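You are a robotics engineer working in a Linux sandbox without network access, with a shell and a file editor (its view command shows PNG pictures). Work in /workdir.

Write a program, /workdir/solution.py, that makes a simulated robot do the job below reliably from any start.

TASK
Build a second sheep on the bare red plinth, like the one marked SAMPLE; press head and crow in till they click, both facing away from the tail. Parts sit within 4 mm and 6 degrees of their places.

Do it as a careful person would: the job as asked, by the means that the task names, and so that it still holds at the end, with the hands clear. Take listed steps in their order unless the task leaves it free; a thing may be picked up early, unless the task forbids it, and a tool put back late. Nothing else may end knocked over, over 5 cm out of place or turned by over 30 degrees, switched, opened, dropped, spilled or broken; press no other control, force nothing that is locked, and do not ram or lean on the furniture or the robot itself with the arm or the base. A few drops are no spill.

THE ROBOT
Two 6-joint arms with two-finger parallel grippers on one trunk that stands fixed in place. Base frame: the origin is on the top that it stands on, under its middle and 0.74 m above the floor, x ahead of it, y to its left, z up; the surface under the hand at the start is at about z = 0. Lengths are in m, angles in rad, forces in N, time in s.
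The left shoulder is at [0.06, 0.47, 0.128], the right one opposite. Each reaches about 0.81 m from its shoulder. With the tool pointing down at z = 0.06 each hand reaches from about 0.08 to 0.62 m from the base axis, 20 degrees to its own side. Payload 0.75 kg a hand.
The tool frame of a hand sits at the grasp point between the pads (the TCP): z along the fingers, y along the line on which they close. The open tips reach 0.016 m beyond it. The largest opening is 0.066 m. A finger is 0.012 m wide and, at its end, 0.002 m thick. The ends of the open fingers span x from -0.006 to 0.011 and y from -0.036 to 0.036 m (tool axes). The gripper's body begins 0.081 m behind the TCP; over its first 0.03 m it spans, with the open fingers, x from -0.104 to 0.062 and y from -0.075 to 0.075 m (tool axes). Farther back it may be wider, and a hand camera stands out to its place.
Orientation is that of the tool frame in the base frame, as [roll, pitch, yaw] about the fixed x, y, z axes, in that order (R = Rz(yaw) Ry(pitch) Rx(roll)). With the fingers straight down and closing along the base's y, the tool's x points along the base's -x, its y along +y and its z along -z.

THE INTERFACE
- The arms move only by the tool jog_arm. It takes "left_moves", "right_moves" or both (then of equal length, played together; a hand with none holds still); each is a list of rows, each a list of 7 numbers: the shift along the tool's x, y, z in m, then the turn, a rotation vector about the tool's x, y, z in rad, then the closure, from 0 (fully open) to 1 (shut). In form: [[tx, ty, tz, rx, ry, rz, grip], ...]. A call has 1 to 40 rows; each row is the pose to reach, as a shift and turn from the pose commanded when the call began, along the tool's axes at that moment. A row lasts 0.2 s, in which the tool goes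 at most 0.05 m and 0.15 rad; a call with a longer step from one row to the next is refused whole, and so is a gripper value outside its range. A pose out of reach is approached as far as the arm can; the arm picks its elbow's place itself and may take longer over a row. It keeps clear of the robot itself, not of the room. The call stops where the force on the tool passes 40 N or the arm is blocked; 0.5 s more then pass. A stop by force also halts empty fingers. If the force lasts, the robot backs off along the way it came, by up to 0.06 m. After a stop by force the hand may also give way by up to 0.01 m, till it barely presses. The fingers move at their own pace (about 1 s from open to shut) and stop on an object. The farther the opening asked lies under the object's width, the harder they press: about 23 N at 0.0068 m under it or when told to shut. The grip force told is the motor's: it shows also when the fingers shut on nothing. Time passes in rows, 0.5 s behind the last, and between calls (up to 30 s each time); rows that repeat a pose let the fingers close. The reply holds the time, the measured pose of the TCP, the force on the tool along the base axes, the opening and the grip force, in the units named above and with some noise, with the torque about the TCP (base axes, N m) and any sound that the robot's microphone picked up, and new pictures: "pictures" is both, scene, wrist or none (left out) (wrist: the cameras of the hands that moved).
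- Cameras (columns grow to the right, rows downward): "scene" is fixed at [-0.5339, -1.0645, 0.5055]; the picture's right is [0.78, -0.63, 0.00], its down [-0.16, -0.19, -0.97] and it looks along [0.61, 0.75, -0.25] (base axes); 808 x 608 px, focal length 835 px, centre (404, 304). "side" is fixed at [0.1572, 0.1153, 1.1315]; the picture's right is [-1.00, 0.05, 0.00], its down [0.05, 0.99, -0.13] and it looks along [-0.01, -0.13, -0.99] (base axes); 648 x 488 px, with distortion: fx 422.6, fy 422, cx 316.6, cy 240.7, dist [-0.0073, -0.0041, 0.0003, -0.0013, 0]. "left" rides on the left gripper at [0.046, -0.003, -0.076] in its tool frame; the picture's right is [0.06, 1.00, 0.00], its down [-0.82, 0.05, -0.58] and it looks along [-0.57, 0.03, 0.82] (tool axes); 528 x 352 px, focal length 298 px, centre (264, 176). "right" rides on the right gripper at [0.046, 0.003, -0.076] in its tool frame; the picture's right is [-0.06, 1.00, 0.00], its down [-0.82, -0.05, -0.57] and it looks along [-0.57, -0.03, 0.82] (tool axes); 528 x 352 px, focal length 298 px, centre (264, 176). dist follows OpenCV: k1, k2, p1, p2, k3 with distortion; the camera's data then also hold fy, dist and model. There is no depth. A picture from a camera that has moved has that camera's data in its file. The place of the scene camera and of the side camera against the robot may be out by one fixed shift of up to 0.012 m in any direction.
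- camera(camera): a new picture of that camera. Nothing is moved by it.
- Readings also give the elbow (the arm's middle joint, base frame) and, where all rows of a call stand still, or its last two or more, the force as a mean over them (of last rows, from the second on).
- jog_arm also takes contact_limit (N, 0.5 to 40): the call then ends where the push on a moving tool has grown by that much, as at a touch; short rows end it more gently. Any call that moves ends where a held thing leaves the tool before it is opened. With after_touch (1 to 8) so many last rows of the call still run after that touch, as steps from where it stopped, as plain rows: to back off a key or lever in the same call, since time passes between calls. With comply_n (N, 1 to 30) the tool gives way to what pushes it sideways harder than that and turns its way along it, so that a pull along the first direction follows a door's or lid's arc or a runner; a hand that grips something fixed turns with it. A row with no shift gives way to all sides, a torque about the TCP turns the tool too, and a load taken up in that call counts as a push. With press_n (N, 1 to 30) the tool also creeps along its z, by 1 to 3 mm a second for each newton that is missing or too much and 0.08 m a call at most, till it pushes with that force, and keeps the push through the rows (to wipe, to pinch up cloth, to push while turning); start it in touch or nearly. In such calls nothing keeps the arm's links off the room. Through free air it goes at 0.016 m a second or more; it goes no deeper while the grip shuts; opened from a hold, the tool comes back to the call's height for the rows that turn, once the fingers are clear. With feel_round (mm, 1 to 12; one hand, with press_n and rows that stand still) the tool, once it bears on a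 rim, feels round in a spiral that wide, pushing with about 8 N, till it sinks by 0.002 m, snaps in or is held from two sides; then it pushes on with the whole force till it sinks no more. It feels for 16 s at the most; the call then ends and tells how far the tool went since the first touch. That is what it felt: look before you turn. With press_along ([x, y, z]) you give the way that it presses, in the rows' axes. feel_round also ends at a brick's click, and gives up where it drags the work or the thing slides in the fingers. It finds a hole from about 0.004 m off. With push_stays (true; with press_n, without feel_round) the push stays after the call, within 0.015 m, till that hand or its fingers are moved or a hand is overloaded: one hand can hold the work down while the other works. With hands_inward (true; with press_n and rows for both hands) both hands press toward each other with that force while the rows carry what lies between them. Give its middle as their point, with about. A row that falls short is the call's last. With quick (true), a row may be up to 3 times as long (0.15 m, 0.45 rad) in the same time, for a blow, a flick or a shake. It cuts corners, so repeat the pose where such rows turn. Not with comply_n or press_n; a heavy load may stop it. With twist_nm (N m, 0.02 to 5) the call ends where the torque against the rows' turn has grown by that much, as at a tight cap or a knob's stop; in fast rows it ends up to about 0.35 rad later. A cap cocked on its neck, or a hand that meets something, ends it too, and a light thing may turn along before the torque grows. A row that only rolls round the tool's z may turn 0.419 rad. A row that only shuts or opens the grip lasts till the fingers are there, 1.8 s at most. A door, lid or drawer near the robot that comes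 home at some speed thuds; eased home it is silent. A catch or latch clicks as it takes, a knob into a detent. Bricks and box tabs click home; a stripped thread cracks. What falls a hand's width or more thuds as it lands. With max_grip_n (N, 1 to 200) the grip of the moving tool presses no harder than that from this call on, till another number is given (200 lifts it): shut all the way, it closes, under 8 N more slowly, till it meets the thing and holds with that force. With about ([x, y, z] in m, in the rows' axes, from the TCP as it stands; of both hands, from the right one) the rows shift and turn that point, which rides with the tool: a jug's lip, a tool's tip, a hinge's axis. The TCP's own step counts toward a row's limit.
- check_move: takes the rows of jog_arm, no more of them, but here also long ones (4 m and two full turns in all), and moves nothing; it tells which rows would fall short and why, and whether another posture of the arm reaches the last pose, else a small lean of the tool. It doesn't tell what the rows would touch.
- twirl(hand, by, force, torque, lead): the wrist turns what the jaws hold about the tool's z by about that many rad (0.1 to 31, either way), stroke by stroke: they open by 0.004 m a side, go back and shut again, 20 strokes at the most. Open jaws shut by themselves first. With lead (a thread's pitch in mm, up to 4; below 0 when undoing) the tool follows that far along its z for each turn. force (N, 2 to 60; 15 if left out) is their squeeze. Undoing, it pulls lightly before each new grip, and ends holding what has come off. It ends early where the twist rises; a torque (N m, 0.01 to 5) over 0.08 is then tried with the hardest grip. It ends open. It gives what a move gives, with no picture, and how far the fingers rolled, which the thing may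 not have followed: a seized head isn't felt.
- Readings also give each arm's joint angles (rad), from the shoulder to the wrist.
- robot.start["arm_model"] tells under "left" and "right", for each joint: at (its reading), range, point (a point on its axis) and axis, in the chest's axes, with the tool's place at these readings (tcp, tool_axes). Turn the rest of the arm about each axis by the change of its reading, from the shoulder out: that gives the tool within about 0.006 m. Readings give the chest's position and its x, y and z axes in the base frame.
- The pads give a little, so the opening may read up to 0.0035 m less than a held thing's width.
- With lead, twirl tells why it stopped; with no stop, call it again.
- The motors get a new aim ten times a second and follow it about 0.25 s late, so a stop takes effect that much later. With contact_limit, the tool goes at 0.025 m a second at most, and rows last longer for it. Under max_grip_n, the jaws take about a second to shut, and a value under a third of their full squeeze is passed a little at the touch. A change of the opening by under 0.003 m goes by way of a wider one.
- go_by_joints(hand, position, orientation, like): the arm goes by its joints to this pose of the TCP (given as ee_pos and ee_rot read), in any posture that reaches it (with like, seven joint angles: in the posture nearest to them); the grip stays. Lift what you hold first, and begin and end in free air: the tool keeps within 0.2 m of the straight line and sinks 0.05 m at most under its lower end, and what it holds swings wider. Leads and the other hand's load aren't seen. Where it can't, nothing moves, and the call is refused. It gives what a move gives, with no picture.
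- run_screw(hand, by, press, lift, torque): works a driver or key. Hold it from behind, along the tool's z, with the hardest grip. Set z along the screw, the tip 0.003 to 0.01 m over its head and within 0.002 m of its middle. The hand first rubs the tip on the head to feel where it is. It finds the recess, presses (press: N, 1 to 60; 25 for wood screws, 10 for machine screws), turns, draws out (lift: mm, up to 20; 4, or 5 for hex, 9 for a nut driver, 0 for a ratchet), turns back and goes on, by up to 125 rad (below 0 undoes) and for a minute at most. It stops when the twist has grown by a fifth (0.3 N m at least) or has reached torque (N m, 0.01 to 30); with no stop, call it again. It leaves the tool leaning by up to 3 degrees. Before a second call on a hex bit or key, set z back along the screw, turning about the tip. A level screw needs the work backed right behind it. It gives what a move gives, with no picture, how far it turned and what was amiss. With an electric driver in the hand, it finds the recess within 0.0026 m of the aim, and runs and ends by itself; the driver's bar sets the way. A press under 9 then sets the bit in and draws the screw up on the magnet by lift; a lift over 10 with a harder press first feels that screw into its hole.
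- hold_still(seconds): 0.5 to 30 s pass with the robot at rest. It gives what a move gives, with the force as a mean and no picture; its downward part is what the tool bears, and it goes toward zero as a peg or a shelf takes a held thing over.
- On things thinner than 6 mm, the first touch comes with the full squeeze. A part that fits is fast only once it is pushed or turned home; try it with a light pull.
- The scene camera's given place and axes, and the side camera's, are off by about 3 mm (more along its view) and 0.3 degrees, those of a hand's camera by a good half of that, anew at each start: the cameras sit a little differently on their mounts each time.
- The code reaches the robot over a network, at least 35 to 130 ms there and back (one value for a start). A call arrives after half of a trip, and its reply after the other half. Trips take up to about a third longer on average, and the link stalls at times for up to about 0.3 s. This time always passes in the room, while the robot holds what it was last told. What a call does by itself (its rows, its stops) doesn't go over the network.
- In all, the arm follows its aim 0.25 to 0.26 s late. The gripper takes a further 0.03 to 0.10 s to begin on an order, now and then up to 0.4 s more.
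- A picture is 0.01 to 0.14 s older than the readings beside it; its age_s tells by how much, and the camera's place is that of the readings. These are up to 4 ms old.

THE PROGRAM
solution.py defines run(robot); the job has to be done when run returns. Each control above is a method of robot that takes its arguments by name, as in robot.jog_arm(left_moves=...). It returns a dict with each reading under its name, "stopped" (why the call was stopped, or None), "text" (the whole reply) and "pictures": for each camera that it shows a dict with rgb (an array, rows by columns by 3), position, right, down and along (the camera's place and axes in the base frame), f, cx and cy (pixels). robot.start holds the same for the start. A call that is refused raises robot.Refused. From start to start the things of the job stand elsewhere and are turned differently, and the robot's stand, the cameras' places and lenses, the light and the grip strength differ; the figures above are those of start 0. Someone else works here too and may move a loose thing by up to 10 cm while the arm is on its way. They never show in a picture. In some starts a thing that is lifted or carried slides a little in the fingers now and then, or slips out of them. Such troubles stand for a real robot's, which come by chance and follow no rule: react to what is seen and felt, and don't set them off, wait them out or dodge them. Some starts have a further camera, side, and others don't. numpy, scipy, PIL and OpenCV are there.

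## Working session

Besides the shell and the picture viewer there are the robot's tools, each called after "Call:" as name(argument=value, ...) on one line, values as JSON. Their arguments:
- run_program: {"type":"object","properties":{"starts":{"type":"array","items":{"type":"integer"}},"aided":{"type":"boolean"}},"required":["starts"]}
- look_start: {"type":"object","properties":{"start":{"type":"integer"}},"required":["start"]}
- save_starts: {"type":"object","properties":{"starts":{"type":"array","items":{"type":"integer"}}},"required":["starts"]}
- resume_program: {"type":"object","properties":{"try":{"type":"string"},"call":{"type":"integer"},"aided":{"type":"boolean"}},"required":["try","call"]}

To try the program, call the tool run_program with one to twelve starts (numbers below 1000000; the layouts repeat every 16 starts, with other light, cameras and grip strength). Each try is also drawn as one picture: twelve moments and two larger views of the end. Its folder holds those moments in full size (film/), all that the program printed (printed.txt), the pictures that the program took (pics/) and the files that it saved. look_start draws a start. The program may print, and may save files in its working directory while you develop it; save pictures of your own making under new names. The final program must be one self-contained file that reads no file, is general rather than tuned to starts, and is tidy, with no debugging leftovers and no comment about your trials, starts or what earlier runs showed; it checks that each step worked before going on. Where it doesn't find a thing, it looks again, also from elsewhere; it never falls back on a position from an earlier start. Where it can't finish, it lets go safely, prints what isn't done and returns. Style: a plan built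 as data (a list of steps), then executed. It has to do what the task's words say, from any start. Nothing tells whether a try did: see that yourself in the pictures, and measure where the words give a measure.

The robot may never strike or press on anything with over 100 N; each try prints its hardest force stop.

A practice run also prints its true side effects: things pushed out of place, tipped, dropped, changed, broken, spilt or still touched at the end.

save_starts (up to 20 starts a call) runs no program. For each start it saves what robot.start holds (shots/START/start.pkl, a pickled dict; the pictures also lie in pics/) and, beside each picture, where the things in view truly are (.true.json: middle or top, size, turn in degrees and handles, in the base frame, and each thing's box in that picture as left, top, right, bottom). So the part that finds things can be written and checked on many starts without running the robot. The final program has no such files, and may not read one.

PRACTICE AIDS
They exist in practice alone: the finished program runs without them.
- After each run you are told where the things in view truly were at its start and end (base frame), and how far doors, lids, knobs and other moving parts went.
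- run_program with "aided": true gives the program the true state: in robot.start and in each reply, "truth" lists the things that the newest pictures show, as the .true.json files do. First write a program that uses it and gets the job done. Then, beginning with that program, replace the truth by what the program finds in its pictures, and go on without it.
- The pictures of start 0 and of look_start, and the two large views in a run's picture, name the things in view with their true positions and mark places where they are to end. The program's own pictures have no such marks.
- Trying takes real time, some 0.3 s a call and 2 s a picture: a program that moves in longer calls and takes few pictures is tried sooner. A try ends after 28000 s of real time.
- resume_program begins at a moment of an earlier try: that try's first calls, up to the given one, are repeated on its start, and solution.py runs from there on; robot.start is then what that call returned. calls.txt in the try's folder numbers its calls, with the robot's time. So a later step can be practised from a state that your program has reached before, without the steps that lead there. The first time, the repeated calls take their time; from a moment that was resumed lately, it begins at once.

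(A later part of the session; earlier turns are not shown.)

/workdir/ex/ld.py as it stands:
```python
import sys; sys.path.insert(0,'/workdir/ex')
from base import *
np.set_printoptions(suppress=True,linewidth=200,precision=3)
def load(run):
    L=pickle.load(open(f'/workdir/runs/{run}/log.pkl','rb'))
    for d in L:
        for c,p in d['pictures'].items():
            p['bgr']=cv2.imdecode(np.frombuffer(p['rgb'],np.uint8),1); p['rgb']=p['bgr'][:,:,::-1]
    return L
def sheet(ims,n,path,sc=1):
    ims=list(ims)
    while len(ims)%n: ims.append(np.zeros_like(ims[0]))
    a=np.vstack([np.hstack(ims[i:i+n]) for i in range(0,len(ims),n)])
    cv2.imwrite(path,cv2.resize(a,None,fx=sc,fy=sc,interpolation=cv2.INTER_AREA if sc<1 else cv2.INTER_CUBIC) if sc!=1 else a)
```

```bash
cd /workdir && cat src/h_grips.py src/j_plan.py; cat mk.sh ex/dev.py
```

```text
# ------------------------------------------------------------------- grips

@dataclass
class Grip:
    """The tool's pose in a thing's frame; the thing's width there and the opening to come with, in mm."""
    T: np.ndarray
    width: float
    opening: float
    cost: float = 0.0


def pinch(centre, R):
    """The tool pose with the pads on a centre, given in mm, pointing down the z axis of R."""
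    return pose(R @ DOWN, np.array(centre) * MM - R @ DOWN @ PAD)


def round_grips(T, frame, width, slopes, cost=0.0):
    """Grips across the z axis of a frame on a thing at T; the slope is the tool's from that axis.

    With a slope over 0 the camera is on the side to which the axis points.
    """
    up = (T @ frame)[2, :3]
    level = np.arctan2(up[1], up[0])
    sides = np.arange(24) * 15 if abs(up[2]) > 0.85 else np.add.outer((0, 180), (-24, -12, 0, 12, 24)).ravel()
    for side, slope in itertools.product(sides, slopes):
        R = rz(level + side * DEG) @ ry(slope * DEG)
        if up @ R[:, 2] > 0.3:
            for play in (14, 9):
                yield Grip(frame @ pinch(1.5 * R[:, 2], R), width, width + play, cost + 0.2 * (play < 10))


def top_grips(centre, width, opening, slopes=(0, 10, -10, 20, -20), axes=np.eye(3)):
    """Grips from above that close along a thing's y axis."""
    for side, slope in itertools.product((0, np.pi), slopes):
        yield Grip(pinch(centre, axes @ rz(side) @ ry(slope * DEG)), width, opening, abs(slope) / 30)


def fitting_grips(name, T):
    """Grips on a part at T that leave it free to go into its place."""
    if name == "body":
        for x in (0, 8, -8):
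            yield from (replace(g, cost=g.cost + abs(x) / 20) for g in top_grips((x, 0, 35), 57, WIDE))
            for side in (-1, 1):
                yield from top_grips((x, side * 4, 30), 60, WIDE, axes=rx(-side * np.pi / 2))
    elif name == "leg":
        for slope in (0, 15, 30, 45, 60, 75):
            yield from round_grips(T, shift(z=66 * MM), 10, [slope], slope / 40)
    else:
        for height in {"head": (8, 10), "crow": (2, 3.5)}[name]:
            yield from round_grips(T, shift(z=height * MM), {"head": 22, "crow": 16}[name], range(0, 91, 5))


def turning_grips(name):
    return top_grips((14, 0, 28), 25.5, 40) if name == "head" else top_grips((-1, 0, 27), 18, 34)


def carrying_grips(name, T):
    """Grips that only serve to move a part at T."""
    if name == "body":
        yield from fitting_grips(name, T)
        return
    waists = {"leg": [((0, 0, z), 0, 10, abs(z - 40) / 50) for z in (14, 40, 66)],
              "head": [((0, 0, 9), 0, 22, 0), ((14, 0, 27.4), 107.5, 26.5, 0.1), ((0, 0, -8), 0, 8, 0.4)],
              "crow": [((0, 0, 2), 0, 16, 0), ((-14, 0, 21.2), 68.3, 20.5, 0.2), ((-37, 0, 14.8), 67.1, 8, 0.4),
                       ((0, 0, -8), 0, 8, 0.4)]}
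    for centre, pitch, width, cost in waists[name]:
        yield from round_grips(T, pose(ry(pitch * DEG), np.array(centre) * MM), width, range(-170, 181, 10), cost)


def centred(T, grip):
    """Where a thing at T in the tool's frame gets to as the fingers shut on it."""
    G = T @ grip.T
    centre = apply(G, PAD)
    axis = np.cross(G[:3, 1], (0, 1, 0))
    return shift(centre[0], 0, centre[2]) @ pose(turn(axis)) @ shift(*-centre) @ T


# ---------------------------------------------------------------- choosing

STANDOFF = 0.045


def effort(arm, q):
    """The cost of a posture: more near the joints' ends and far from the present one."""
    return 3 * max(0.0, 0.3 - joint_room(q)) + 0.03 * np.abs(q - arm.q).sum() if joint_room(q) > 0.05 else np.inf


def crowding(space, poses, enough=1 * MM):
    """The cost of passing some tool poses, each with its opening: more where there is little room."""
    room = 8 * MM
    for T, gap in poses:
        room = min(room, space.reaches(T, gap, 8 * MM))
        if room < enough:
            return np.inf
    return 2 * MM / max(room, 0.7 * MM) - 0.25


def way_in(T, grip):
    """The tool poses and openings on the way to a grip at T, and up from it."""
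    return [(T, grip.width + 5), (T, grip.opening), (T @ shift(z=-0.012), grip.opening),
            (T @ shift(z=-0.025), grip.opening), (T @ shift(z=-STANDOFF), WIDE), (shift(z=0.04) @ T, grip.opening)]


def floor_under(thing):
    """The bench's height as it is seen at a thing that lies on it."""
    return thing.bottom if abs(thing.bottom) < 5 * MM else 0.0


def best_goal(world, arm, thing, grip, held, goals, enough=1 * MM):
    """The cost and pose of the best of the goals for a thing that lies at held in the tool."""
    space, best = Space(world, arm, [thing]), (np.inf, None)
    options = [(cost + effort(arm, arm.joints(goal @ inv(held))), goal) for goal, cost in goals]
    for cost, goal in sorted(options, key=lambda option: option[0]):
        if cost >= best[0]:
            break
        T = goal @ inv(held)
        poses = [T, shift(z=0.02) @ T, shift(z=0.045) @ T, shift(z=0.09) @ T, T @ shift(z=-0.02), T @ shift(z=-STANDOFF)]
        cost += crowding(space, [(P, grip.opening) for P in poses], enough)
        if cost < best[0] and space.thing_clearance(thing.shape, shift(z=0.022) @ goal, 3 * MM) > 0:
            best = cost, goal
    return best


def best_grip(world, thing, grips, goals):
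    """The cost, arm and grip with which a thing is best taken to one of the goals."""
    spaces, best = {arm: Space(world, arm, floor=floor_under(thing)) for arm in world.arms}, (np.inf, None, None)
    options = [(grip.cost + arm.reluctance + effort(arm, arm.joints(thing.pose @ grip.T)), arm, grip)
               for grip in grips for arm in world.arms]
    for cost, arm, grip in sorted(options, key=lambda option: option[0]):
        if cost + 0.2 >= best[0]:
            break
        cost += crowding(spaces[arm], way_in(thing.pose @ grip.T, grip))
        if cost + 0.2 < best[0]:
            cost += best_goal(world, arm, thing, grip, inv(grip.T), goals)[0]
            best = min(best, (cost, arm, grip), key=lambda option: option[0])
    return best


def free_spots(world, thing):
    """Goals on the bench at which a part lies in the open, within the left arm's reach."""
    space, spots = Space(world, world.arms[0], [thing], floor=-1), []
    for x, y in itertools.product(np.arange(0.12, 0.56, 0.025), np.arange(-0.16, 0.42, 0.025)):
        near, high = (space.balls_clearance(np.array([[x, y, z]]), np.zeros(1), 0.13) for z in (0.01, 0.14))
        reach = norm(np.array([x, y]) - SHOULDERS["left"][:2])
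        if near > thing.shape.radius + 0.005 and reach > 0.24 and norm(thing.middle[:2] - (x, y)) > 0.03:
            spots.append((15 * max(0, 0.08 - near) + 10 * (0.13 - high) + 8 * max(0, reach - 0.52), x, y))
    chosen = []
    for cost, x, y in sorted(spots):
        if all(np.hypot(x - a, y - b) > 0.07 for _, a, b in chosen):
            chosen.append((cost, x, y))
    goals = []
    for R, k in itertools.product(RESTS[thing.name][:1 if thing is world.body else 2], range(12)):
        R = rz(k * np.pi / 6) @ R
        middle, lift = R @ thing.shape.middle, 2 * MM - (thing.shape.points @ R[2]).min()
        goals += [(pose(R, (x - middle[0], y - middle[1], lift)), cost) for cost, x, y in chosen[:10]]
    return goals


# -------------------------------------------------------------------- plan

ATTEMPTS = 8


@dataclass(frozen=True)
class Step:
    text: str
    act: object
    done: object


def plan_for(builder):
    world = builder.world

    def steps_for(part, name):
        yield Step(f"put {name} in place", lambda: builder.fit(part), lambda: part.on is part.host)
        if part.name in SOCKETS:
            yield Step(f"turn {name} away from the tail", lambda: builder.face(part), lambda: faces_ahead(part))
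        yield Step(f"press {name} home", lambda: builder.press(part), lambda: part.home)

    names = ["leg 1", "leg 2", "leg 3", "leg 4", "the body", "the head", "the crow"]
    return [Step("lift the arms", builder.lift_arms, lambda: builder.lifted),
            Step("find the things", builder.survey, lambda: all(thing.T is not None for thing in world.loose)),
            *[step for part, name in zip(world.parts, names) for step in steps_for(part, name)],
            Step("clear the hands", builder.clear_hands, lambda: builder.clear)]


def execute(builder, plan):
    """Work on the first step that isn't done, till all are done or one has used up its attempts."""
    attempts, upset = Counter(), False
    while step := next((step for step in plan if not step.done()), None):
        attempts[step] += 1
        if attempts[step] > ATTEMPTS:
            builder.give_up()
            print("Not done:", "; ".join(s.text for s in plan[plan.index(step):-1] or [step]))
            return
        try:
            if upset:
                builder.recover()
                attempts[step] -= 1
            else:
                step.act()
            upset = False
        except Setback as setback:
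            print(f"{step.text}: {setback}")
            upset = True
    print("The second sheep is built.")


def run(robot):
    builder = Builder(robot)
    execute(builder, plan_for(builder))
#!/bin/bash
# [STOP=text] mk.sh [RUN CHECK]: builds a development solution.py, resuming at a checkpoint if given
cd /workdir
if [ -n "$1" ]; then echo "RESUME=('$1',$2)" > ex/_res.py; python -c "
import pickle; print('resume at call',pickle.load(open('runs/$1/checks.pkl','rb'))[$2][:2])"; else echo "RESUME=None" > ex/_res.py; fi
echo "STOP='$STOP'" >> ex/_res.py
python build.py ex/dev.py ex/_res.py
import pickle,time,io,os,traceback,builtins
class Rec:
    def __init__(s,robot):
        s._r=robot; s.Refused=robot.Refused; s.start=robot.start; s.log=[]; s.note=None; s.add('start',{},robot.start)
    def add(s,name,kw,r):
        d={k:v for k,v in r.items() if k not in('pictures','arm_model')}
        d['pictures']={c:{k:(cv2.imencode('.png',v[:,:,::-1])[1].tobytes() if k=='rgb' else v) for k,v in p.items()} for c,p in (r.get('pictures') or {}).items()}
        d['call']=name; d['kw']=kw; d['note']=s.note; s.log.append(d)
    def __getattr__(s,name):
        def f(**kw):
            r=getattr(s._r,name)(**kw); s.add(name,kw,r)
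            for l in r['text'].split('\n'):
                if l.startswith('heard'): note(l)
            return r
        return f
    def save(s): pickle.dump(s.log,open('log.pkl','wb'))
def freeze(obj,robot):
    G={id(v):k for k,v in globals().items() if isinstance(v,(type,Shape)) and getattr(v,'__module__',None)==Shape.__module__}
    G[id(robot)]='ROBOT'; f=io.BytesIO()
    class P(pickle.Pickler):
        def persistent_id(s,o):
            if isinstance(o,np.ndarray) and o.size>100000: return 'NONE'
            if isinstance(o,bytes) and len(o)>20000: return 'NONE'
            return G.get(id(o))
    P(f).dump(obj); return f.getvalue()
def thaw(b,robot):
    class U(pickle.Unpickler):
        def persistent_load(s,k): return None if k=='NONE' else robot if k=='ROBOT' else globals()[k]
    return U(io.BytesIO(b)).load()
TRACE=[]; DEV={}
def note(t): TRACE.append(f"c{len(DEV['robot'].log)-1} {t}")
def fmt(T): return f"{(T[:3,3]/MM).round(1)}{np.degrees(rotvec(T[:3,:3])).round(1)}"
def wrap_(owner,name,after):
    g=owner[name] if isinstance(owner,dict) else getattr(owner,name)
    def f(*a,**k):
        t=time.process_time(); r=g(*a,**k); DEV['dt']=time.process_time()-t; after(r,*a,**k); return r
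    owner.__setitem__(name,f) if isinstance(owner,dict) else setattr(owner,name,f)
def _refit(f,W,thing,views,*a,starts=1,**k):
    if starts>1:
        d=between(thing.pose,f.sightings[-1].view.T@f.sightings[-1].T)
        note(f"{thing.name}{'*' if isinstance(thing.on,Arm) else ''} s={f.support:.2f}/{f.matched():.0f} m={f.share(thing.mark):.2f} {np.degrees(d[:3]).round(1)} {(d[3:]/MM).round(1)}")
wrap_(World,'refit',_refit)
wrap_(World,'search',lambda f,W,t,views,*a,**k: note(f"search {t.name} "+(f"s={f.support:.2f}/{f.matched():.0f} m={f.share(t.mark):.2f} at {(apply(f.T,t.shape.middle)/MM).round()} tilt {np.degrees(angle(f.T[:3,2],UP)):.0f}" if f else '-')) if f or a else None)
wrap_(Builder,'examine',lambda r,B,arm,t: note(f"sits {t.name} {fmt(t.misfit)} home={t.home}"))
wrap_(Builder,'lower',lambda r,B,arm,T,goal,give: note(f"lower goal {goal} got {r:.1f} F{arm.force.round()}"))
wrap_(Builder,'grasp',lambda r,B,arm,t,g,*a: note(f"grasped {t.name} gap {arm.gap:.1f}"))
wrap_(globals(),'best_grip',lambda r,W,t,*a: note(f"grip {t.name} {DEV['dt']:.1f}s "+(f"{r[1].hand} cost {r[0]:.2f} w{r[2].width}/{r[2].opening} at {(apply(r[2].T,PAD)/MM).round()} slope {np.degrees(angle(-r[2].T[:3,2],UP)):.0f} tilt {np.degrees(angle(-(t.pose@r[2].T)[:3,2],UP)):.0f}" if r[1] else 'NONE')))
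def print(*a,**k):
    if DEV.get('robot'): note('PRINT '+' '.join(map(str,a)))
    builtins.print(*a,**k)
def run(robot):
    robot=DEV['robot']=Rec(robot); t0=time.time(); np.set_printoptions(suppress=True,linewidth=150); C={}; calls=0
    try:
        if RESUME:
            calls,kind,b=pickle.load(open(f'/workdir/runs/{RESUME[0]}/checks.pkl','rb'))[RESUME[1]]; B=thaw(b,robot)
            for a in B.arms: a.reply=robot.start
        else: B=Builder(robot)
        def mark(text):
            C[len(C)]=(calls+len(robot.log)-1,text,freeze(B,robot)); note(f'--- {len(C)-1} {text} (call {calls+len(robot.log)-1})')
        def marked(text,f):
            def g():
                mark(text)
                if STOP and STOP in text: raise SystemExit
                f()
            return g
        rec=Builder.recover
        def recover(B): mark('recover'); rec(B)
        if RESUME and kind=='recover': rec(B)
        Builder.recover=recover
        execute(B,[replace(s,act=marked(s.text,s.act)) for s in plan_for(B)]); mark('end')
    except SystemExit: pass
    except Exception as e:
        TRACE.append(traceback.format_exc()); print('FAILED',repr(e)[:200])
    finally:
        robot.save(); pickle.dump(C,open('checks.pkl','wb')); open('trace.txt','w').write('\n'.join(TRACE)+'\n'); builtins.print('wall',round(time.time()-t0))
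```

```bash
cd /workdir && cat src/i_builder.py
```

```text
# ------------------------------------------------------------------ skills

SURVEY = {"left": [(0.30, 0.30), (0.48, 0.22), (0.42, 0.0), (0.17, 0.05), (0.30, -0.12)],
          "right": [(0.32, -0.28), (0.44, -0.17), (0.17, -0.14)]}
SEARCH = list(itertools.product((0.14, 0.33, 0.52), (-0.28, -0.1, 0.08, 0.26, 0.42)))
PARKING = {"left": pose(DOWN, (0.33, 0.41, 0.32)), "right": pose(DOWN, (0.33, -0.47, 0.32))}
SAFE_HEIGHT = 0.265


@dataclass(frozen=True)
class Joint:
    """How a kind of part goes into its place; lengths are in mm."""
    sunk: float     # the length of the overlap of pin and hole
    proud: float    # how far over its seat the part stays until it clicks
    room: float     # the height over its seat at which the fingers must still be free
    aside: float    # how far aside it waits, so that the camera sees past it
    top: tuple      # where to press it


JOINTS = {"leg": Joint(LEG_DEPTH, 0, 0, 14, (0, 0, LEG_LENGTH)),
          "body": Joint(15, 0, 0, 75, (4, 0, BODY_TOP)),
          "head": Joint(PEG_LENGTH, 5.5, 6, 0, (0, 0, 48)),
          "crow": Joint(PEG_LENGTH, 5.5, 8, 0, (-0.5, 0, 39.2))}
PROBES = [(0, 0), (0, 0), (1.5, 0), (-1.5, 0), (0, 1.5), (0, -1.5), (3, 0), (-3, 0)]


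class Builder:
    def __init__(self, robot):
        self.left, self.right = self.arms = [Arm(robot, "left"), Arm(robot, "right")]
        self.world = World(self.arms)
        self.active, self.lifted, self.clear, self.misses = None, False, False, Counter()

    # ---- moving

    def travel(self, arm, q):
        if self.active not in (None, arm):
            self.park(self.active)
        self.active, self.clear = arm, False
        arm.follow(Space(self.world, arm).route(arm.aim, q))

    def park(self, arm):
        arm.follow(Space(self.world, arm).route(arm.aim, arm.joints(PARKING[arm.hand])))

    def lift_arms(self):
        for arm in (self.right, self.left):
            arm.sync()
            arm.open()
            T, shoulder = arm.tool, SHOULDERS[arm.hand]
            if arm is self.right and T[1, 3] > -0.2:
                T[:2, 3] = shoulder[:2] + 0.42 * unit(T[:2, 3] - shoulder[:2])
            T[2, 3] = max(T[2, 3], 0.31)
            arm.slide(T, 0.04)
        self.right.follow([self.right.joints(PARKING["right"])])
        self.lifted = True

    def clear_hands(self):
        for arm in self.arms:
            self.park(arm)
        self.active, self.clear = None, True

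    # ---- looking

    def snap(self, arm):
        view = arm.snap()
        if arm.grey is None:
            arm.grey = view.grey
        if arm.mount_support < 0.7 and view.gap > 60 and arm.load is None:
            arm.fit_mount(view)
        arm.mask_fingers(view)
        self.world.calibration.refresh(view)
        return view

    def look(self, points, distance, arms=None, spared=(), **options):
        """A view of some points by the hand that gets the best one; None if no hand gets any."""
        choices = []
        for arm in arms or self.arms:
            cost, q = Space(self.world, arm).viewpoint(np.array(points, float), distance, spared, **options)
            choices.append((cost + 2 * (arm.load is not None) + 0.5 * (arm is not self.active), q, arm))
        _, q, arm = min(choices, key=lambda choice: choice[0])
        if q is None:
            return None
        self.travel(arm, q)
        view = self.snap(arm)
        self.world.notice(view)
        return view

    def spot(self, thing, view):
        """Search a view for a thing whose place is not known."""
        fit = view and self.world.search(thing, [view])
        if fit:
            self.world.accept(thing, fit)
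        return bool(fit)

    def survey(self):
        for arm in self.arms:
            for x, y in SURVEY[arm.hand]:
                missing = [thing for thing in self.world.loose if thing.T is None]
                if arm is self.left or missing:
                    view = self.look([(x, y, 0)], 0.4, [arm], lowest=SAFE_HEIGHT)
                    for thing in missing:
                        self.spot(thing, view)
        for thing in self.world.loose:
            if thing.T is None:
                self.locate(thing)

    def locate(self, thing):
        """Look for a thing: first from two sides where it was, then all over the bench."""
        places, lines = list(SEARCH), []
        if thing.T is not None:
            last = thing.middle[:2]
            places = [last, last] + sorted(places, key=lambda place: norm(place - last))
        known = all(t.T is not None and not t.lost for t in (self.world.sample, self.world.lantern, self.world.plinth))
        for place in places:
            view = self.look([(*place, 0.01)], 0.33 if known else 0.4, spared=[thing], apart_from=lines[-1:],
                             lowest=0.15 if known else SAFE_HEIGHT)
            if self.spot(thing, view):
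                return
            lines += [view.line] if view else []
        raise Setback(f"the {thing.name} can't be found")

    def inspect(self, thing):
        """Look closely from two sides at a small thing that lies about."""
        world, views = self.world, []
        points = apply(thing.pose, thing.shape.skin(0.008)[0])
        for _ in range(2):
            view = self.look(points, 0.17 + thing.shape.radius / 2, [views[0].arm] if views else None, [thing],
                             apart_from=[view.line for view in views])
            views += [view] if view else []
        fit = world.search(thing, views, thing.middle, 0.07) if views else None
        if fit is None or fit.support < 0.6:
            thing.lost = True
            raise Setback(f"the {thing.name} is not where it was")
        world.accept(thing, fit)
        return views

    def track(self, thing, views, degrees=3, millimetres=4):
        """Bring a thing's place up to date; if the last view should show it, it must be about where it was."""
        if self.world.in_sight(thing, views[-1]) < 20:
            return
        fit = self.world.refit(thing, views, degrees, millimetres, starts=8)
        if fit.support < 0.5:
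            while thing.home and thing.on is thing.host:
                thing = thing.on
            thing.lost = True
            raise Setback(f"the {thing.name} is not where it was")
        self.world.accept(thing, fit)

    def examine(self, arm, thing):
        """See how a part sits on its host. One that needs no click is home if it lies in its seat."""
        view = self.snap(arm)
        self.track(thing.host, [view])
        self.track(thing, [view], 6, 3)
        misfit = thing.misfit
        if norm(misfit[:2, 3]) > 5 * MM or misfit[2, 3] > (JOINTS[thing.name].sunk - 2) * MM:
            thing.lost = True
            raise Setback(f"the {thing.name} is not in its hole")
        if not JOINTS[thing.name].proud and misfit[2, 3] < 2.5 * MM and angle(misfit[:3, 2], UP) < 5 * DEG:
            thing.T, thing.home = thing.seat, True

    # ---- handling

    def grasp(self, arm, thing, grip, views=()):
        arm.open()
        arm.held_by = grip
        self.travel(arm, arm.joints(thing.pose @ grip.T @ shift(z=-STANDOFF)))
        view = self.snap(arm)
        if thing.on is None:
            self.track(thing, [*views, view])
        else:
            self.track(thing.on, [view])
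        T = thing.pose @ grip.T
        if crowding(Space(self.world, arm, floor=floor_under(thing)), way_in(T, grip), -0.5 * MM) == np.inf:
            raise Setback(f"no room for the fingers at the {thing.name}")
        arm.open(grip.opening)
        arm.slide(T @ shift(z=-0.008))
        arm.arrive(T, -T[:3, 2])
        self.track(thing, [self.snap(arm)], 3, 1.5)
        if norm(apply(arm.tool, PAD) - apply(thing.pose @ grip.T, PAD)) > 1.5 * MM:
            arm.arrive(thing.pose @ grip.T, -T[:3, 2])
        arm.set_grip(1)
        if not -4 < arm.gap - grip.width < 1.5:
            raise Setback(f"the fingers shut to {arm.gap:.0f} mm on the {thing.name}")
        thing.put(thing.pose, arm)
        thing.T, arm.load = centred(thing.T, grip), thing

    def pick_up(self, arm, thing, grip, views=()):
        self.grasp(arm, thing, grip, views)
        arm.slide(shift(z=0.04) @ arm.target)
        self.check_load(arm, self.snap(arm), 7)

    def check_load(self, arm, view, degrees=4):
        if not arm.holds:
            raise Setback(f"the {arm.load.name} slipped out")
        self.track(arm.load, [view], degrees, 2.5)

    def over(self, arm, place, height):
        """The tool pose that holds the load so many mm over a place."""
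        return shift(*place[:3, 2] * height * MM) @ place @ inv(arm.load.T)

    def lower(self, arm, T, goal, give):
        """Lower the tool to goal mm over the pose T, or till the arm yields by give mm; tells where it got."""
        def height(tool):
            return (tool[2, 3] - T[2, 3]) / MM

        while height(arm.tool) > goal + 0.5 and height(arm.target) > height(arm.tool) - give + 0.5:
            arm.slide(shift(z=max(height(arm.tool) - give, min(goal, height(arm.target) - 1.5)) * MM) @ T, 0.004)
        return height(arm.tool)

    def release(self, arm, host):
        """Take the pressure off, let go and draw back."""
        arm.slide(shift(z=arm.tool[2, 3] - arm.target[2, 3]) @ arm.target, 0.004)
        thing, arm.load = arm.load, None
        thing.put(thing.pose, host)
        arm.open(arm.held_by.opening)
        arm.slide(arm.target @ shift(z=-STANDOFF))
        arm.open()

    def put_down(self, arm):
        """Lay the load on a free spot of the bench."""
        thing = arm.load
        goal = best_goal(self.world, arm, thing, arm.held_by, thing.T, free_spots(self.world, thing), -1 * MM)[1]
        if goal is None:
            raise Setback(f"no place to put the {thing.name} down")
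        self.travel(arm, arm.joints(shift(z=0.04) @ goal @ inv(thing.T)))
        self.check_load(arm, self.snap(arm))
        T = goal @ inv(thing.T)
        arm.slide(shift(z=0.006) @ T)
        self.lower(arm, T, -6, 3)
        self.release(arm, None)
        thing.rests = RESTS[thing.name]

    def seats(self, thing):
        """The goals for a part on its host: a round pin goes in at any turn."""
        turns = {"leg": [(a, 0) for a in range(0, 360, 15)], "body": [(0, 0), (180, 0)]}.get(
            thing.name, [(a, 0.15 * (a != 0) + abs(a) / 450) for a in range(-165, 166, 15)])
        lifted = thing.host.pose @ thing.seat @ shift(z=JOINTS[thing.name].room * MM)
        return [(lifted @ pose(rz(a * DEG)), cost) for a, cost in turns]

    def fetch(self, thing):
        """Take a part so that it can go into its place; if it lies badly for that, move it first."""
        world = self.world
        views = self.inspect(thing) if thing.rests and thing.on is None else []
        if thing.name == "leg" and thing.pose[2, 2] < -0.1:
            thing.put(thing.pose @ pose(rx(np.pi), UP * LEG_LENGTH * MM))
        _, arm, grip = best_grip(world, thing, list(fitting_grips(thing.name, thing.pose)), self.seats(thing))
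        if arm:
            self.pick_up(arm, thing, grip, views)
            return arm
        _, arm, grip = best_grip(world, thing, list(carrying_grips(thing.name, thing.pose)), free_spots(world, thing))
        if arm is None:
            raise Setback(f"no grip on the {thing.name}")
        self.pick_up(arm, thing, grip, views)
        self.put_down(arm)
        return None

    def fit(self, thing):
        """Put a part into its place, short of any click."""
        world, joint, host = self.world, JOINTS[thing.name], thing.host
        arm = thing.on if isinstance(thing.on, Arm) else self.fetch(thing)
        if arm is None:
            return
        goal = best_goal(world, arm, thing, arm.held_by, thing.T, self.seats(thing), -1.5 * MM)[1]
        if goal is None:
            self.put_down(arm)
            return
        seat = inv(host.pose) @ goal @ shift(z=-joint.room * MM)
        for height, seen in ((75, world.plinth), (22, host))[thing is world.body:]:
            spots = [self.over(arm, host.pose @ seat, joint.sunk + height) @ shift(y=side * joint.aside * MM)
                     for side in (1, -1)]
            space = Space(world, arm)
            self.travel(arm, arm.joints(max(spots, key=lambda T: space.reaches(T, arm.gap, 8 * MM, laden=True))))
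            view = self.snap(arm)
            self.track(seen, [view], 3, 6 if seen is world.plinth else 3)
            self.check_load(arm, view)
        self.thread(arm, seat)
        if thing is world.body:
            thing.seat = seat
        self.release(arm, host)
        if thing is world.body:
            arm.slide(arm.target @ shift(z=-0.06), 0.03)
        self.examine(arm, thing)

    def thread(self, arm, seat):
        """Line the load up over its hole and lower it in."""
        thing, joint, host = arm.load, JOINTS[arm.load.name], arm.load.host
        probe = np.array(PROBES[self.misses[thing] % len(PROBES)]) * MM
        seat, tip = seat @ shift(*probe), UP * thing.shape.low[2]
        for height in (18, 11):
            arm.slide(self.over(arm, host.pose @ seat, joint.sunk + height))
        for _ in range(3):
            arm.arrive(self.over(arm, host.pose @ seat, joint.sunk + 3), UP, apply(thing.T, tip))
            view = self.snap(arm)
            self.check_load(arm, view, 2)
            if thing is not self.world.body:
                self.track(host, [view], 1, 2)
            if norm((apply(inv(host.pose @ seat) @ thing.pose, tip) - tip)[:2]) < 0.8 * MM:
                break
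        T = self.over(arm, host.pose @ seat, 0)
        if self.lower(arm, T, joint.sunk - 5, 6) > joint.sunk - 3.5:
            self.misses[thing] += 1
            raise Setback(f"the {thing.name} did not enter its hole")
        self.lower(arm, T, joint.proud - 2, 7 if thing is self.world.body else 5)

    def face(self, thing):
        """Turn head or crow in its socket to face away from the tail, or a part of the way."""
        world, yaw, options = self.world, heading(thing.misfit), []
        spaces = {arm: (Space(world, arm), Space(world, arm, [thing])) for arm in self.arms}
        for grip, arm, share in itertools.product(turning_grips(thing.name), self.arms, (1, 0.5)):
            arc = [thing.pose @ pose(rz(-yaw * share * t)) @ grip.T for t in np.linspace(0, 1, 7)]
            joints = np.array([arm.joints(T) for T in arc])
            if np.abs(np.diff(joints, axis=0)).max() < 1:
                cost = grip.cost + arm.reluctance + 4 * (1 - share) + max(effort(arm, q) for q in joints)
                options.append((cost, arm, grip, arc, yaw * (1 - share)))
        for cost, arm, grip, arc, goal in sorted(options, key=lambda option: option[0]):
            passed = [(T, grip.opening) for T in arc + [arc[-1] @ shift(z=-STANDOFF)]]
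            if cost + crowding(spaces[arm][0], way_in(arc[0], grip)) + crowding(spaces[arm][1], passed) < np.inf:
                break
        else:
            raise Setback(f"no way to turn the {thing.name}")
        self.grasp(arm, thing, grip)
        self.check_load(arm, self.snap(arm), 3)
        seat, yaw, height = thing.host.pose @ thing.seat, heading(thing.misfit), thing.misfit[2, 3] / MM
        arm.follow([arm.joints(self.over(arm, seat @ pose(rz(a)), height))
                    for a in np.linspace(yaw, goal, int(abs(yaw - goal) / 0.1) + 2)], 0.004)
        self.release(arm, thing.host)
        self.examine(arm, thing)

    def press(self, thing):
        """Press a part home with the fingertips."""
        world, joint, options = self.world, JOINTS[thing.name], []
        for arm, a, slope in itertools.product(self.arms, range(0, 360, 90), (0, 10, -10)):
            if thing is not world.crow or a % 180:
                tips = pinch(np.add(joint.top, (0, 0, 5.4)), rz(a * DEG) @ ry(slope * DEG))
                T = shift(z=0.005) @ thing.pose @ tips
                cost = arm.reluctance + abs(slope) / 10 + effort(arm, arm.joints(T))
                options.append((cost + crowding(Space(world, arm), [(T, 4), (shift(z=0.03) @ T, WIDE)]), arm, tips))
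        cost, arm, tips = min(options, key=lambda option: option[0])
        if cost == np.inf:
            raise Setback(f"no way to press the {thing.name}")
        self.travel(arm, arm.joints(shift(z=0.035) @ thing.pose @ tips))
        self.examine(arm, thing)
        if thing.home or joint.proud and not faces_ahead(thing):
            return
        T, clicks, drift = thing.pose @ tips, arm.clicks, np.zeros(3)
        arm.open(4)
        arm.slide(shift(z=0.012) @ T)
        arm.arrive(shift(z=0.004) @ T, UP)
        most = min(arm.force[2] + (30 if joint.proud else 15), 35)
        for depth in np.arange(0, 46, 2) * MM:
            arm.slide(shift(*drift - depth * UP) @ T, 0.004)
            drift[:2] -= 0.8 * (apply(arm.tool, PAD) - apply(T, PAD))[:2]
            if arm.clicks > clicks or arm.force[2] > most:
                break
        clicked = joint.proud and arm.clicks > clicks
        if clicked:
            thing.T, thing.home = thing.seat @ pose(rz(heading(thing.misfit))), True
        arm.slide(shift(z=0.035) @ T)
        arm.open()
        if not clicked:
            self.examine(arm, thing)
        if not thing.home:
            raise Setback(f"the {thing.name} did not go home")

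    def recover(self):
        """After a setback: draw back into free air, and look again for whatever is lost."""
        arm, world = self.active, self.world
        if arm is None:
            return
        if arm.load and not arm.holds:
            thing, arm.load = arm.load, None
            thing.put(shift(z=-thing.bottom) @ thing.pose)
            thing.lost = True
        if Space(world, arm).clearance(arm.q) < 0.012 or not arm.synced:
            if arm.load:
                arm.slide(shift(z=0.035) @ arm.tool)
            else:
                arm.open(max(arm.gap, arm.held_by.opening if arm.held_by and arm.gap > 6 else 0))
                arm.slide(arm.tool @ shift(z=-0.035))
        if not arm.synced:
            arm.sync()
        if arm.load is None:
            arm.open()
        for thing in world.loose + world.legs:
            if thing.lost and thing is arm.load:
                thing.lost = False
                self.track(thing, [self.snap(arm)], 15, 6)
            elif thing.lost:
                if thing.host:
                    thing.put(thing.pose)
                    thing.rests, thing.lost = RESTS[thing.name], True
                self.locate(thing)

    def give_up(self):
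        """Put down what is held and clear the hands, as far as that can be done."""
        for arm in self.arms:
            with contextlib.suppress(Setback):
                if arm.load:
                    self.put_down(arm)
        with contextlib.suppress(Setback):
            self.clear_hands()


def faces_ahead(thing):
    return thing.home or abs(heading(thing.misfit)) < 2.5 * DEG
```

```bash
cd /workdir && cat ex/lib.py ex/rp.py ex/crop.py ex/hq.py; ls runs ex
```

```text
import sys,glob,pickle,time; sys.path.insert(0,'/workdir/ex')
from ld import load, sheet
exec(''.join(open(f).read() for f in sorted(glob.glob('/workdir/src/*.py'))))
def rpose(d,h): return pose(Rotation.from_euler('xyz',d[h+'_ee_rot']).as_matrix(),d[h+'_ee_pos'])
def history(L,h='left'):
    cmd=None; out=[]
    for i,d in enumerate(L):
        kw=d['kw']
        if d['call']=='go_by_joints' and kw['hand']==h: cmd=pose(Rotation.from_euler('xyz',kw['orientation']).as_matrix(),kw['position'])
        elif d['call']=='jog_arm' and h+'_moves' in kw:
            r=np.array(kw[h+'_moves'][-1]); cmd=nudge(cmd,np.r_[r[3:6],r[:3]])
            if d['stopped']: cmd=rpose(d,h)
        else: continue
        out.append((i,joints_for(h,cmd),joints_for(h,rpose(d,h)),d))
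    return out
def draw(view,items,sc=1,crop=None,gam=.7,reach=3):
    im=(255*np.clip(view.rgb*.6,0,1)**gam).astype(np.uint8)[:,:,::-1]; im=cv2.resize(im,None,fx=sc,fy=sc,interpolation=cv2.INTER_CUBIC); U=[]
    for sh,T in items:
        e=contour(sh,T,view)
        if not len(e.points): continue
        o,w=find_edges(view,e,reach); U.append(e.pixels)
        for u,a,b in zip(e.pixels,o,w): cv2.circle(im,tuple(np.rint(((u+.5)*sc-.5)*8).astype(int)),6,(0,255,0) if b>.3 and abs(a)<1.3 else (0,0,255),-1,cv2.LINE_AA,3)
    if crop:
        U=np.vstack(U) if U else np.array([[264,176]]); c=(U.min(0)+U.max(0))/2; x,y=np.clip((c-crop/2).astype(int),0,view.size-crop)*sc; im=im[y:y+crop*sc,x:x+crop*sc]
    return np.ascontiguousarray(im)
class Fake:
    def __init__(s,L): s.start=L[0]; s.cur=None
    def camera(s,camera): return s.cur
def replay(run,fit=True):
    """arms and a generator of views of a log"""
    L=load(run); r=Fake(L); arms={h:Arm(r,h) for h in('left','right')}
    def gen():
        for d in L[1:]:
            if d['call']!='camera':
                if 'time' in d:
                    for a in arms.values(): a.read(d)
                continue
            h=d['kw']['camera']; a=arms[h]; r.cur=d; v=a.snap(); v.d=d
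            if a.grey is None: a.grey=v.grey
            if fit and a.mount_support<.7 and v.gap>60: a.fit_mount(v)
            a.mask_fingers(v); yield v
    return L,arms,gen()
NAMES={'plinth':'red drilled plinth','body':'woolly sheep body','head':'black sheep head','crow':'wooden crow','sample':'finished sample sheep','lantern':'black candle lantern'}
def truths(L):
    T={}
    for d in L:
        for t in d.get('truth') or []: T[t['name']]=t
    return T
class Replayer:
    class Refused(Exception): pass
    def __init__(s,L): s.L=L; s.start=s.last=L[0]; s.i=0; s.note=None; s.arms=[]
    def save(s): pass
    log=property(lambda s: range(s.i+1))
    def camera(s,camera):
        while True:
            s.i+=1
            if s.i>=len(s.L): raise SystemExit('log ends')
            d=s.L[s.i]
            if d['call']=='camera': return d
            s.last=d
            for a in s.arms: a.read(d)
    def __getattr__(s,name):
        def f(**kw):
            if s.i+1>=len(s.L): raise SystemExit('log ends')
            if s.L[s.i+1]['call']!='camera': s.i+=1; s.last=s.L[s.i]
            return s.last
        return f
_ai=Arm.__init__
def _ai2(self,robot,hand):
    _ai(self,robot,hand)
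    if isinstance(robot,Replayer): robot.arms.append(self)
Arm.__init__=_ai2
# rp.py RUN first_call last_call [max pictures]: replays a run with the present code and draws the fits between the calls
from lib import *
import io,contextlib,os
if os.path.exists('/workdir/v/a.png'): os.remove('/workdir/v/a.png')
exec(open('/workdir/ex/dev.py').read())
run_,lo,hi=sys.argv[1],int(sys.argv[2]),int(sys.argv[3]); R=DEV['robot']=Replayer(load(run_)); ims=[]; last={}
def sheet_of(v):
    if id(v) not in last:
        last[id(v)]=len(ims); im=(255*np.clip(v.rgb*.6,0,1)**.7).astype(np.uint8)[:,:,::-1].copy(); ims.append(im); KEEP.append(v)
        cv2.putText(im,f'c{R.i}',(3,345),0,.5,(255,255,0),1)
    return ims[last[id(v)]]
def show(W,thing,f):
    if not lo<=R.i<=hi: return
    for s in f.sightings:
        v=s.view
        if s is not f.sightings[-1] and (id(v) not in last or (id(v),thing.name) in last): continue
        im=sheet_of(v); last[id(v),thing.name]=1; e=contour(W.whole(thing),s.T,v,[(o,inv(v.T)@P) for o,P in W.others(thing,v)])
        if len(e.points):
            o,w=find_edges(v,e,2)
            for u,a,b in zip(e.pixels,o,w): cv2.circle(im,tuple(np.rint(u*8).astype(int)),6,(0,255,0) if b>.3 and abs(a)<1.3 else (0,0,255),-1,cv2.LINE_AA,3)
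KEEP=[]; _a=World.accept; _tr=Builder.track
def acc(W,t,f): show(W,t,f); _a(W,t,f)
World.accept=acc
def tr(B,t,views,*a,**k):
    try: return _tr(B,t,views,*a,**k)
    except Setback: show(B.world,t,B.world.refit(t,views,*(a or (3,4)))); raise
Builder.track=tr
def _sn(v,B,arm):
    if R.i>hi: raise SystemExit
    if lo<=R.i: sheet_of(v)
wrap_(Builder,'snap',_sn)
C=pickle.load(open(f'/workdir/runs/{run_}/checks.pkl','rb')); base=C[0][0]
k=max(i for i in C if C[i][0]-base<=lo)
B=thaw(C[k][2],R); R.i=C[k][0]-base; R.arms=B.arms; R.last=B.left.reply
try:
    with contextlib.redirect_stdout(io.StringIO()):
        if C[k][1]=='recover': B.recover()
        execute(B,plan_for(B))
except SystemExit: pass
except Exception as e: traceback.print_exc(limit=-3)
DEV['robot']=None
print('\n'.join(t for t in TRACE if lo<=int(t.split()[0][1:])<=hi))
n=int(sys.argv[4]) if len(sys.argv)>4 else 9
if ims: sheet(ims[-n:],min(3,len(ims[-n:])),'/workdir/v/a.png')
# crop.py RUN:call ... : enlarged middle part of raw pictures
from lib import *
ims=[]; Ls={}
for a in sys.argv[1:]:
    r,cs=a.split(':'); L=load(r)
    for c in cs.split(','):
        p=list(L[int(c)]['pictures'].values())[0]; im=(255*(p['bgr'][40:260,194:334]/255.)**.7).astype(np.uint8)
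        im=cv2.resize(im,None,fx=2,fy=2,interpolation=cv2.INTER_CUBIC); cv2.putText(im,f'{r[4:]} c{c}',(3,12),0,.45,(255,255,0),1); ims.append(im)
sheet(ims,min(6,len(ims)),'/workdir/v/a.png')
# hq.py RUN lo hi [hand]: commanded and measured tool poses per call
from lib import *
L=load(sys.argv[1]); h=sys.argv[4] if len(sys.argv)>4 else 'left'
for i,c,q,d in history(L,h):
    if int(sys.argv[2])<=i<=int(sys.argv[3]):
        print(i,len(d['kw'].get(h+'_moves',[])),'cmd',(skeleton(h,c)[2][:3,3]/MM).round(1),'at',(np.array(d[h+'_ee_pos'])/MM).round(1),'q-c',np.degrees(q-c).round(2),'F',np.round(d[h+'_contact_force']),'gap',round(d[h+'_finger_gap']/MM,1),d['stopped'] or '', d.get('sound') or '')
ex:
_res.py
base.py
cal0.py
cal1.py
cal2.py
cal3.py
col.py
crop.py
dev.py
dist0.py
e1.py
e2.py
e3.py
e4.py
e5.py
e6.py
fing.py
fit0.py
fr0.py
fr1.py
fr2.py
fr3.py
hq.py
k.py
ld.py
lib.py
r5.py
rec.py
rp.py
sf.py
shp.py
smoke.py
t.py
t2.py
t3.py
t4.py
t5.py

runs:
002_start5
004_start11
005_start11
006_start11
007_start0
007_start13
007_start4
008_start1
008_start10
008_start12
008_start14
008_start15
008_start2
008_start3
008_start5
008_start6
008_start7
008_start8
008_start9
009_start10
010_start0
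011_start0
011_start5
011_start9
012_start0
012_start9
013_start0
013_start9
014_start0
015_start0
016_start0
016_start1
016_start10
016_start11
016_start2
016_start3
016_start4
016_start5
016_start6
016_start7
016_start8
016_start9
```

```bash
cd /workdir && export OMP_NUM_THREADS=1 && tail -60 runs/016_start10/trace.txt | cut -c1-200; python ex/rp.py 016_start10 368 379 | cut -c1-200
```

```text
c375 search crow s=0.57/42 m=0.57 at [281.  67.   8.] tilt 110
c375 --- 22 put the crow in place (call 375)
c377 search block s=0.51/56 m=0.62 at [299. -76.  12.] tilt 0
c379 search plinth -
c379 search block -
c379 search crow s=0.54/117 m=0.55 at [283.  67.  12.] tilt 88
c379 PRINT put the crow in place: the crow is not where it was
c379 --- 23 recover (call 379)
c382 search block -
c382 search crow s=0.56/43 m=0.57 at [282.  67.  11.] tilt 105
c382 --- 24 put the crow in place (call 382)
c384 search block -
c386 search block -
c386 search crow s=0.54/117 m=0.57 at [282.  67.  12.] tilt 89
c386 PRINT put the crow in place: the crow is not where it was
c386 --- 25 recover (call 386)
c389 search block s=0.57/56 m=0.68 at [299. -74.  12.] tilt 0
c389 search crow s=0.53/41 m=0.59 at [281.  68.  17.] tilt 107
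c389 --- 26 put the crow in place (call 389)
c391 search block -
c393 search block -
c393 search crow s=0.48/105 m=0.47 at [282.  67.  11.] tilt 90
c393 PRINT put the crow in place: the crow is not where it was
c393 --- 27 recover (call 393)
c396 search block s=0.56/55 m=0.68 at [299. -74.  12.] tilt 0
c396 search crow s=0.55/44 m=0.58 at [281.  68.  14.] tilt 72
c396 --- 28 put the crow in place (call 396)
c398 search block -
c400 search plinth -
c400 search block s=0.47/54 m=0.67 at [300. -77.  12.] tilt 0
c400 search crow s=0.55/116 m=0.57 at [282.  67.  11.] tilt 89
c400 PRINT put the crow in place: the crow is not where it was
c400 --- 29 recover (call 400)
c403 search block -
c403 search crow s=0.59/45 m=0.58 at [281.  67.   8.] tilt 100
c403 --- 30 put the crow in place (call 403)
c405 search block -
c407 search plinth -
c407 search block -
c407 search crow s=0.57/125 m=0.58 at [282.  67.  11.] tilt 88
c407 PRINT put the crow in place: the crow is not where it was
c407 --- 31 recover (call 407)
c410 search block -
c410 search crow s=0.61/45 m=0.61 at [281.  67.   9.] tilt 98
c410 --- 32 put the crow in place (call 410)
c412 search block -
c414 search block -
c414 search crow s=0.54/119 m=0.56 at [282.  67.  11.] tilt 88
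c414 PRINT put the crow in place: the crow is not where it was
c414 --- 33 recover (call 414)
c417 search block s=0.58/58 m=0.68 at [298. -73.  12.] tilt 0
c417 search crow s=0.54/44 m=0.58 at [280.  69.  22.] tilt 70
c417 --- 34 put the crow in place (call 417)
c419 search block -
c421 search plinth -
c421 search block s=0.48/55 m=0.67 at [300. -76.  12.] tilt 0
c421 search crow s=0.54/111 m=0.55 at [282.  68.  11.] tilt 88
c421 PRINT put the crow in place: the crow is not where it was
c423 PRINT Not done: put the crow in place; turn the crow away from the tail; press the crow home
c423 --- 35 end (call 423)
c370 search block -
c372 search block -
c372 search crow s=0.57/123 m=0.55 at [282.  67.  12.] tilt 88
c375 search block s=0.61/60 m=0.71 at [298. -74.  12.] tilt 0
c375 search crow s=0.57/42 m=0.57 at [281.  67.   8.] tilt 110
c377 search block s=0.51/56 m=0.62 at [299. -76.  12.] tilt 0
c379 search plinth -
c379 search block -
c379 search crow s=0.54/117 m=0.55 at [283.  67.  12.] tilt 88
```

View /workdir/v/a.png

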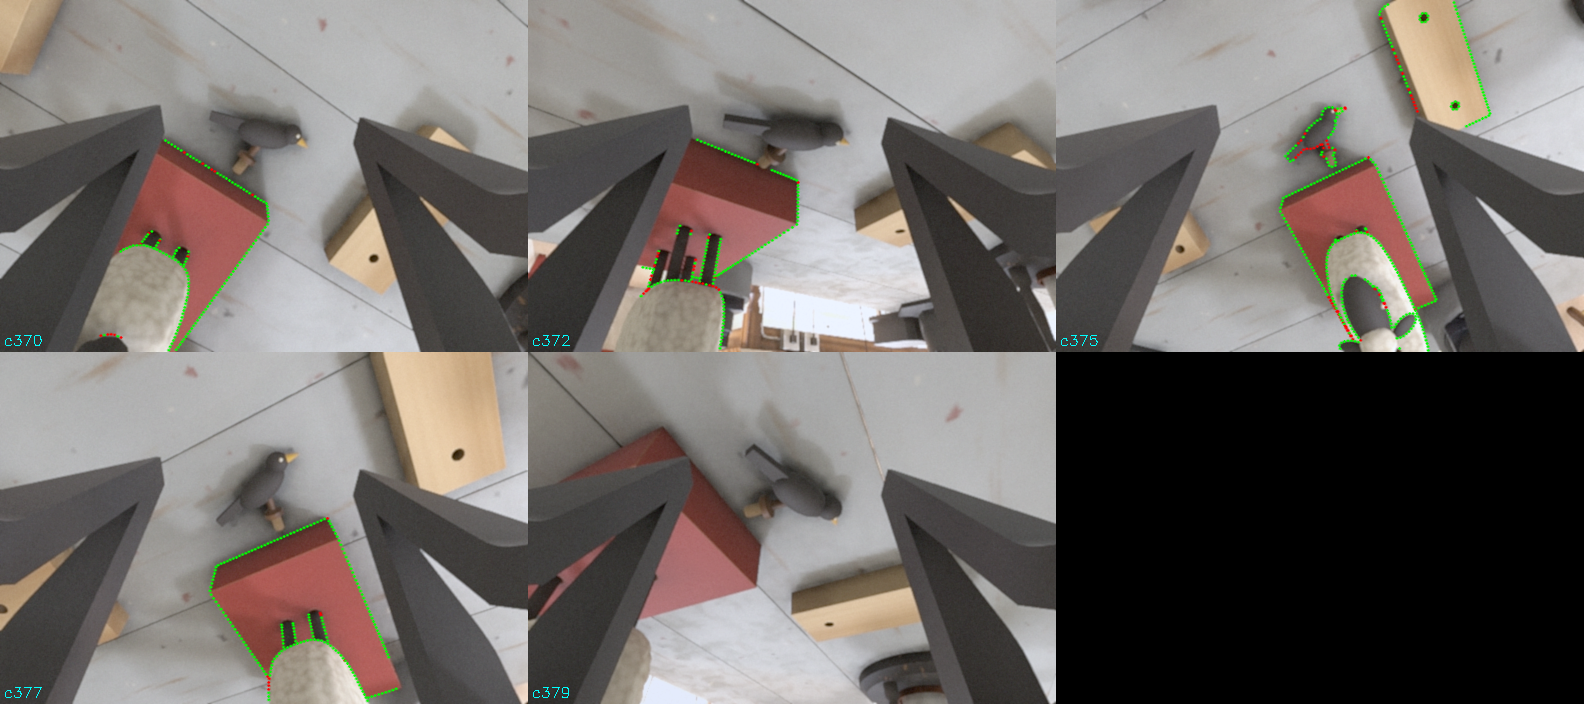

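```bash
cd /workdir && export OMP_NUM_THREADS=1 && head -40 runs/016_start1/trace.txt | cut -c1-200; python ex/rp.py 016_start1 5 40 12 | cut -c1-200 | tail -5; cp v/a.png v/b.png; tail -22 runs/016_start8/trace.txt | cut -c1-160;  python ex/rp.py 016_start8 525 539 6| cut -c1-200 | tail -5
```

```text
c0 --- 0 lift the arms (call 0)
c7 --- 1 find the things (call 7)
c9 search rack s=0.83/124 m=0.90 at [221. 250.  14.] tilt 0
c9 search body s=0.89/58 m=0.57 at [265. 403.  30.] tilt 0
c11 search plinth s=0.86/51 m=0.62 at [176.  66.  20.] tilt 0
c13 search sample s=0.75/128 m=0.84 at [552.  66.  97.] tilt 0
c13 search block s=0.64/69 m=0.67 at [ 259. -125.   12.] tilt 0
c13 search crow s=0.71/45 m=0.74 at [ 311. -196.    9.] tilt 88
c17 search block s=0.59/59 m=0.67 at [ 258. -123.   12.] tilt 0
c20 search lantern s=0.90/73 m=0.90 at [ 250. -353.  114.] tilt 0
c22 search plinth s=0.78/69 m=0.73 at [168.  42.  20.] tilt 0
c31 search block s=0.54/52 m=0.67 at [ 261. -122.   12.] tilt 0
c35 search rack s=0.75/82 m=0.86 at [231. 238.  14.] tilt 0
c59 PRINT find the things: the head can't be found
c59 --- 2 recover (call 59)
c60 --- 3 find the things (call 60)
c66 search block s=0.58/64 m=0.67 at [ 259. -123.   12.] tilt 0
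c70 search block s=0.65/67 m=0.67 at [ 259. -123.   12.] tilt 0
c73 search block -
c84 search block s=0.54/53 m=0.67 at [ 262. -122.   12.] tilt 0
c93 search block -
c112 PRINT find the things: the head can't be found
c112 --- 4 recover (call 112)
c113 --- 5 find the things (call 113)
c119 search block s=0.63/69 m=0.67 at [ 259. -123.   12.] tilt 0
c126 search block -
c137 search block s=0.53/51 m=0.67 at [ 262. -123.   12.] tilt 0
c165 PRINT find the things: the head can't be found
c165 --- 6 recover (call 165)
c166 --- 7 find the things (call 166)
c172 search block s=0.61/66 m=0.67 at [ 259. -123.   12.] tilt 0
c176 search block s=0.64/67 m=0.67 at [ 259. -123.   12.] tilt 0
c179 search block -
c190 search block s=0.54/53 m=0.67 at [ 262. -121.   12.] tilt 0
c199 search block s=0.63/55 m=0.50 at [ 258. -122.   12.] tilt 0
c218 PRINT find the things: the head can't be found
c218 --- 8 recover (call 218)
c219 --- 9 find the things (call 219)
c225 search block s=0.62/67 m=0.67 at [ 259. -123.   12.] tilt 0
c229 search block s=0.65/66 m=0.67 at [ 259. -123.   12.] tilt 0
c17 search block s=0.59/59 m=0.67 at [ 258. -123.   12.] tilt 0
c20 search lantern s=0.90/73 m=0.90 at [ 250. -353.  114.] tilt 0
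c22 search plinth s=0.78/69 m=0.73 at [168.  42.  20.] tilt 0
c31 search block s=0.54/52 m=0.67 at [ 261. -122.   12.] tilt 0
c35 search rack s=0.75/82 m=0.86 at [231. 238.  14.] tilt 0
c558 grip crow 6.0s NONE
c558 PRINT put the crow in place: no grip on the crow
c558 --- 38 recover (call 558)
c559 --- 39 put the crow in place (call 559)
c563 search crow s=0.67/156 m=0.68 at [289. -75.  15.] tilt 78
c563 grip crow 1.3s NONE
c563 grip crow 6.3s NONE
c563 PRINT put the crow in place: no grip on the crow
c563 --- 40 recover (call 563)
c564 --- 41 put the crow in place (call 564)
c568 search crow s=0.68/154 m=0.68 at [289. -74.  15.] tilt 78
c568 grip crow 1.4s NONE
c568 grip crow 6.0s NONE
c568 PRINT put the crow in place: no grip on the crow
c568 --- 42 recover (call 568)
c569 --- 43 put the crow in place (call 569)
c573 search crow s=0.69/158 m=0.69 at [289. -75.  15.] tilt 78
c573 grip crow 1.2s NONE
c573 grip crow 5.5s NONE
c573 PRINT put the crow in place: no grip on the crow
c575 PRINT Not done: put the crow in place; turn the crow away from the tail; press the crow home
c575 --- 44 end (call 575)
c538 search crow s=0.65/143 m=0.62 at [289. -75.  16.] tilt 79
```

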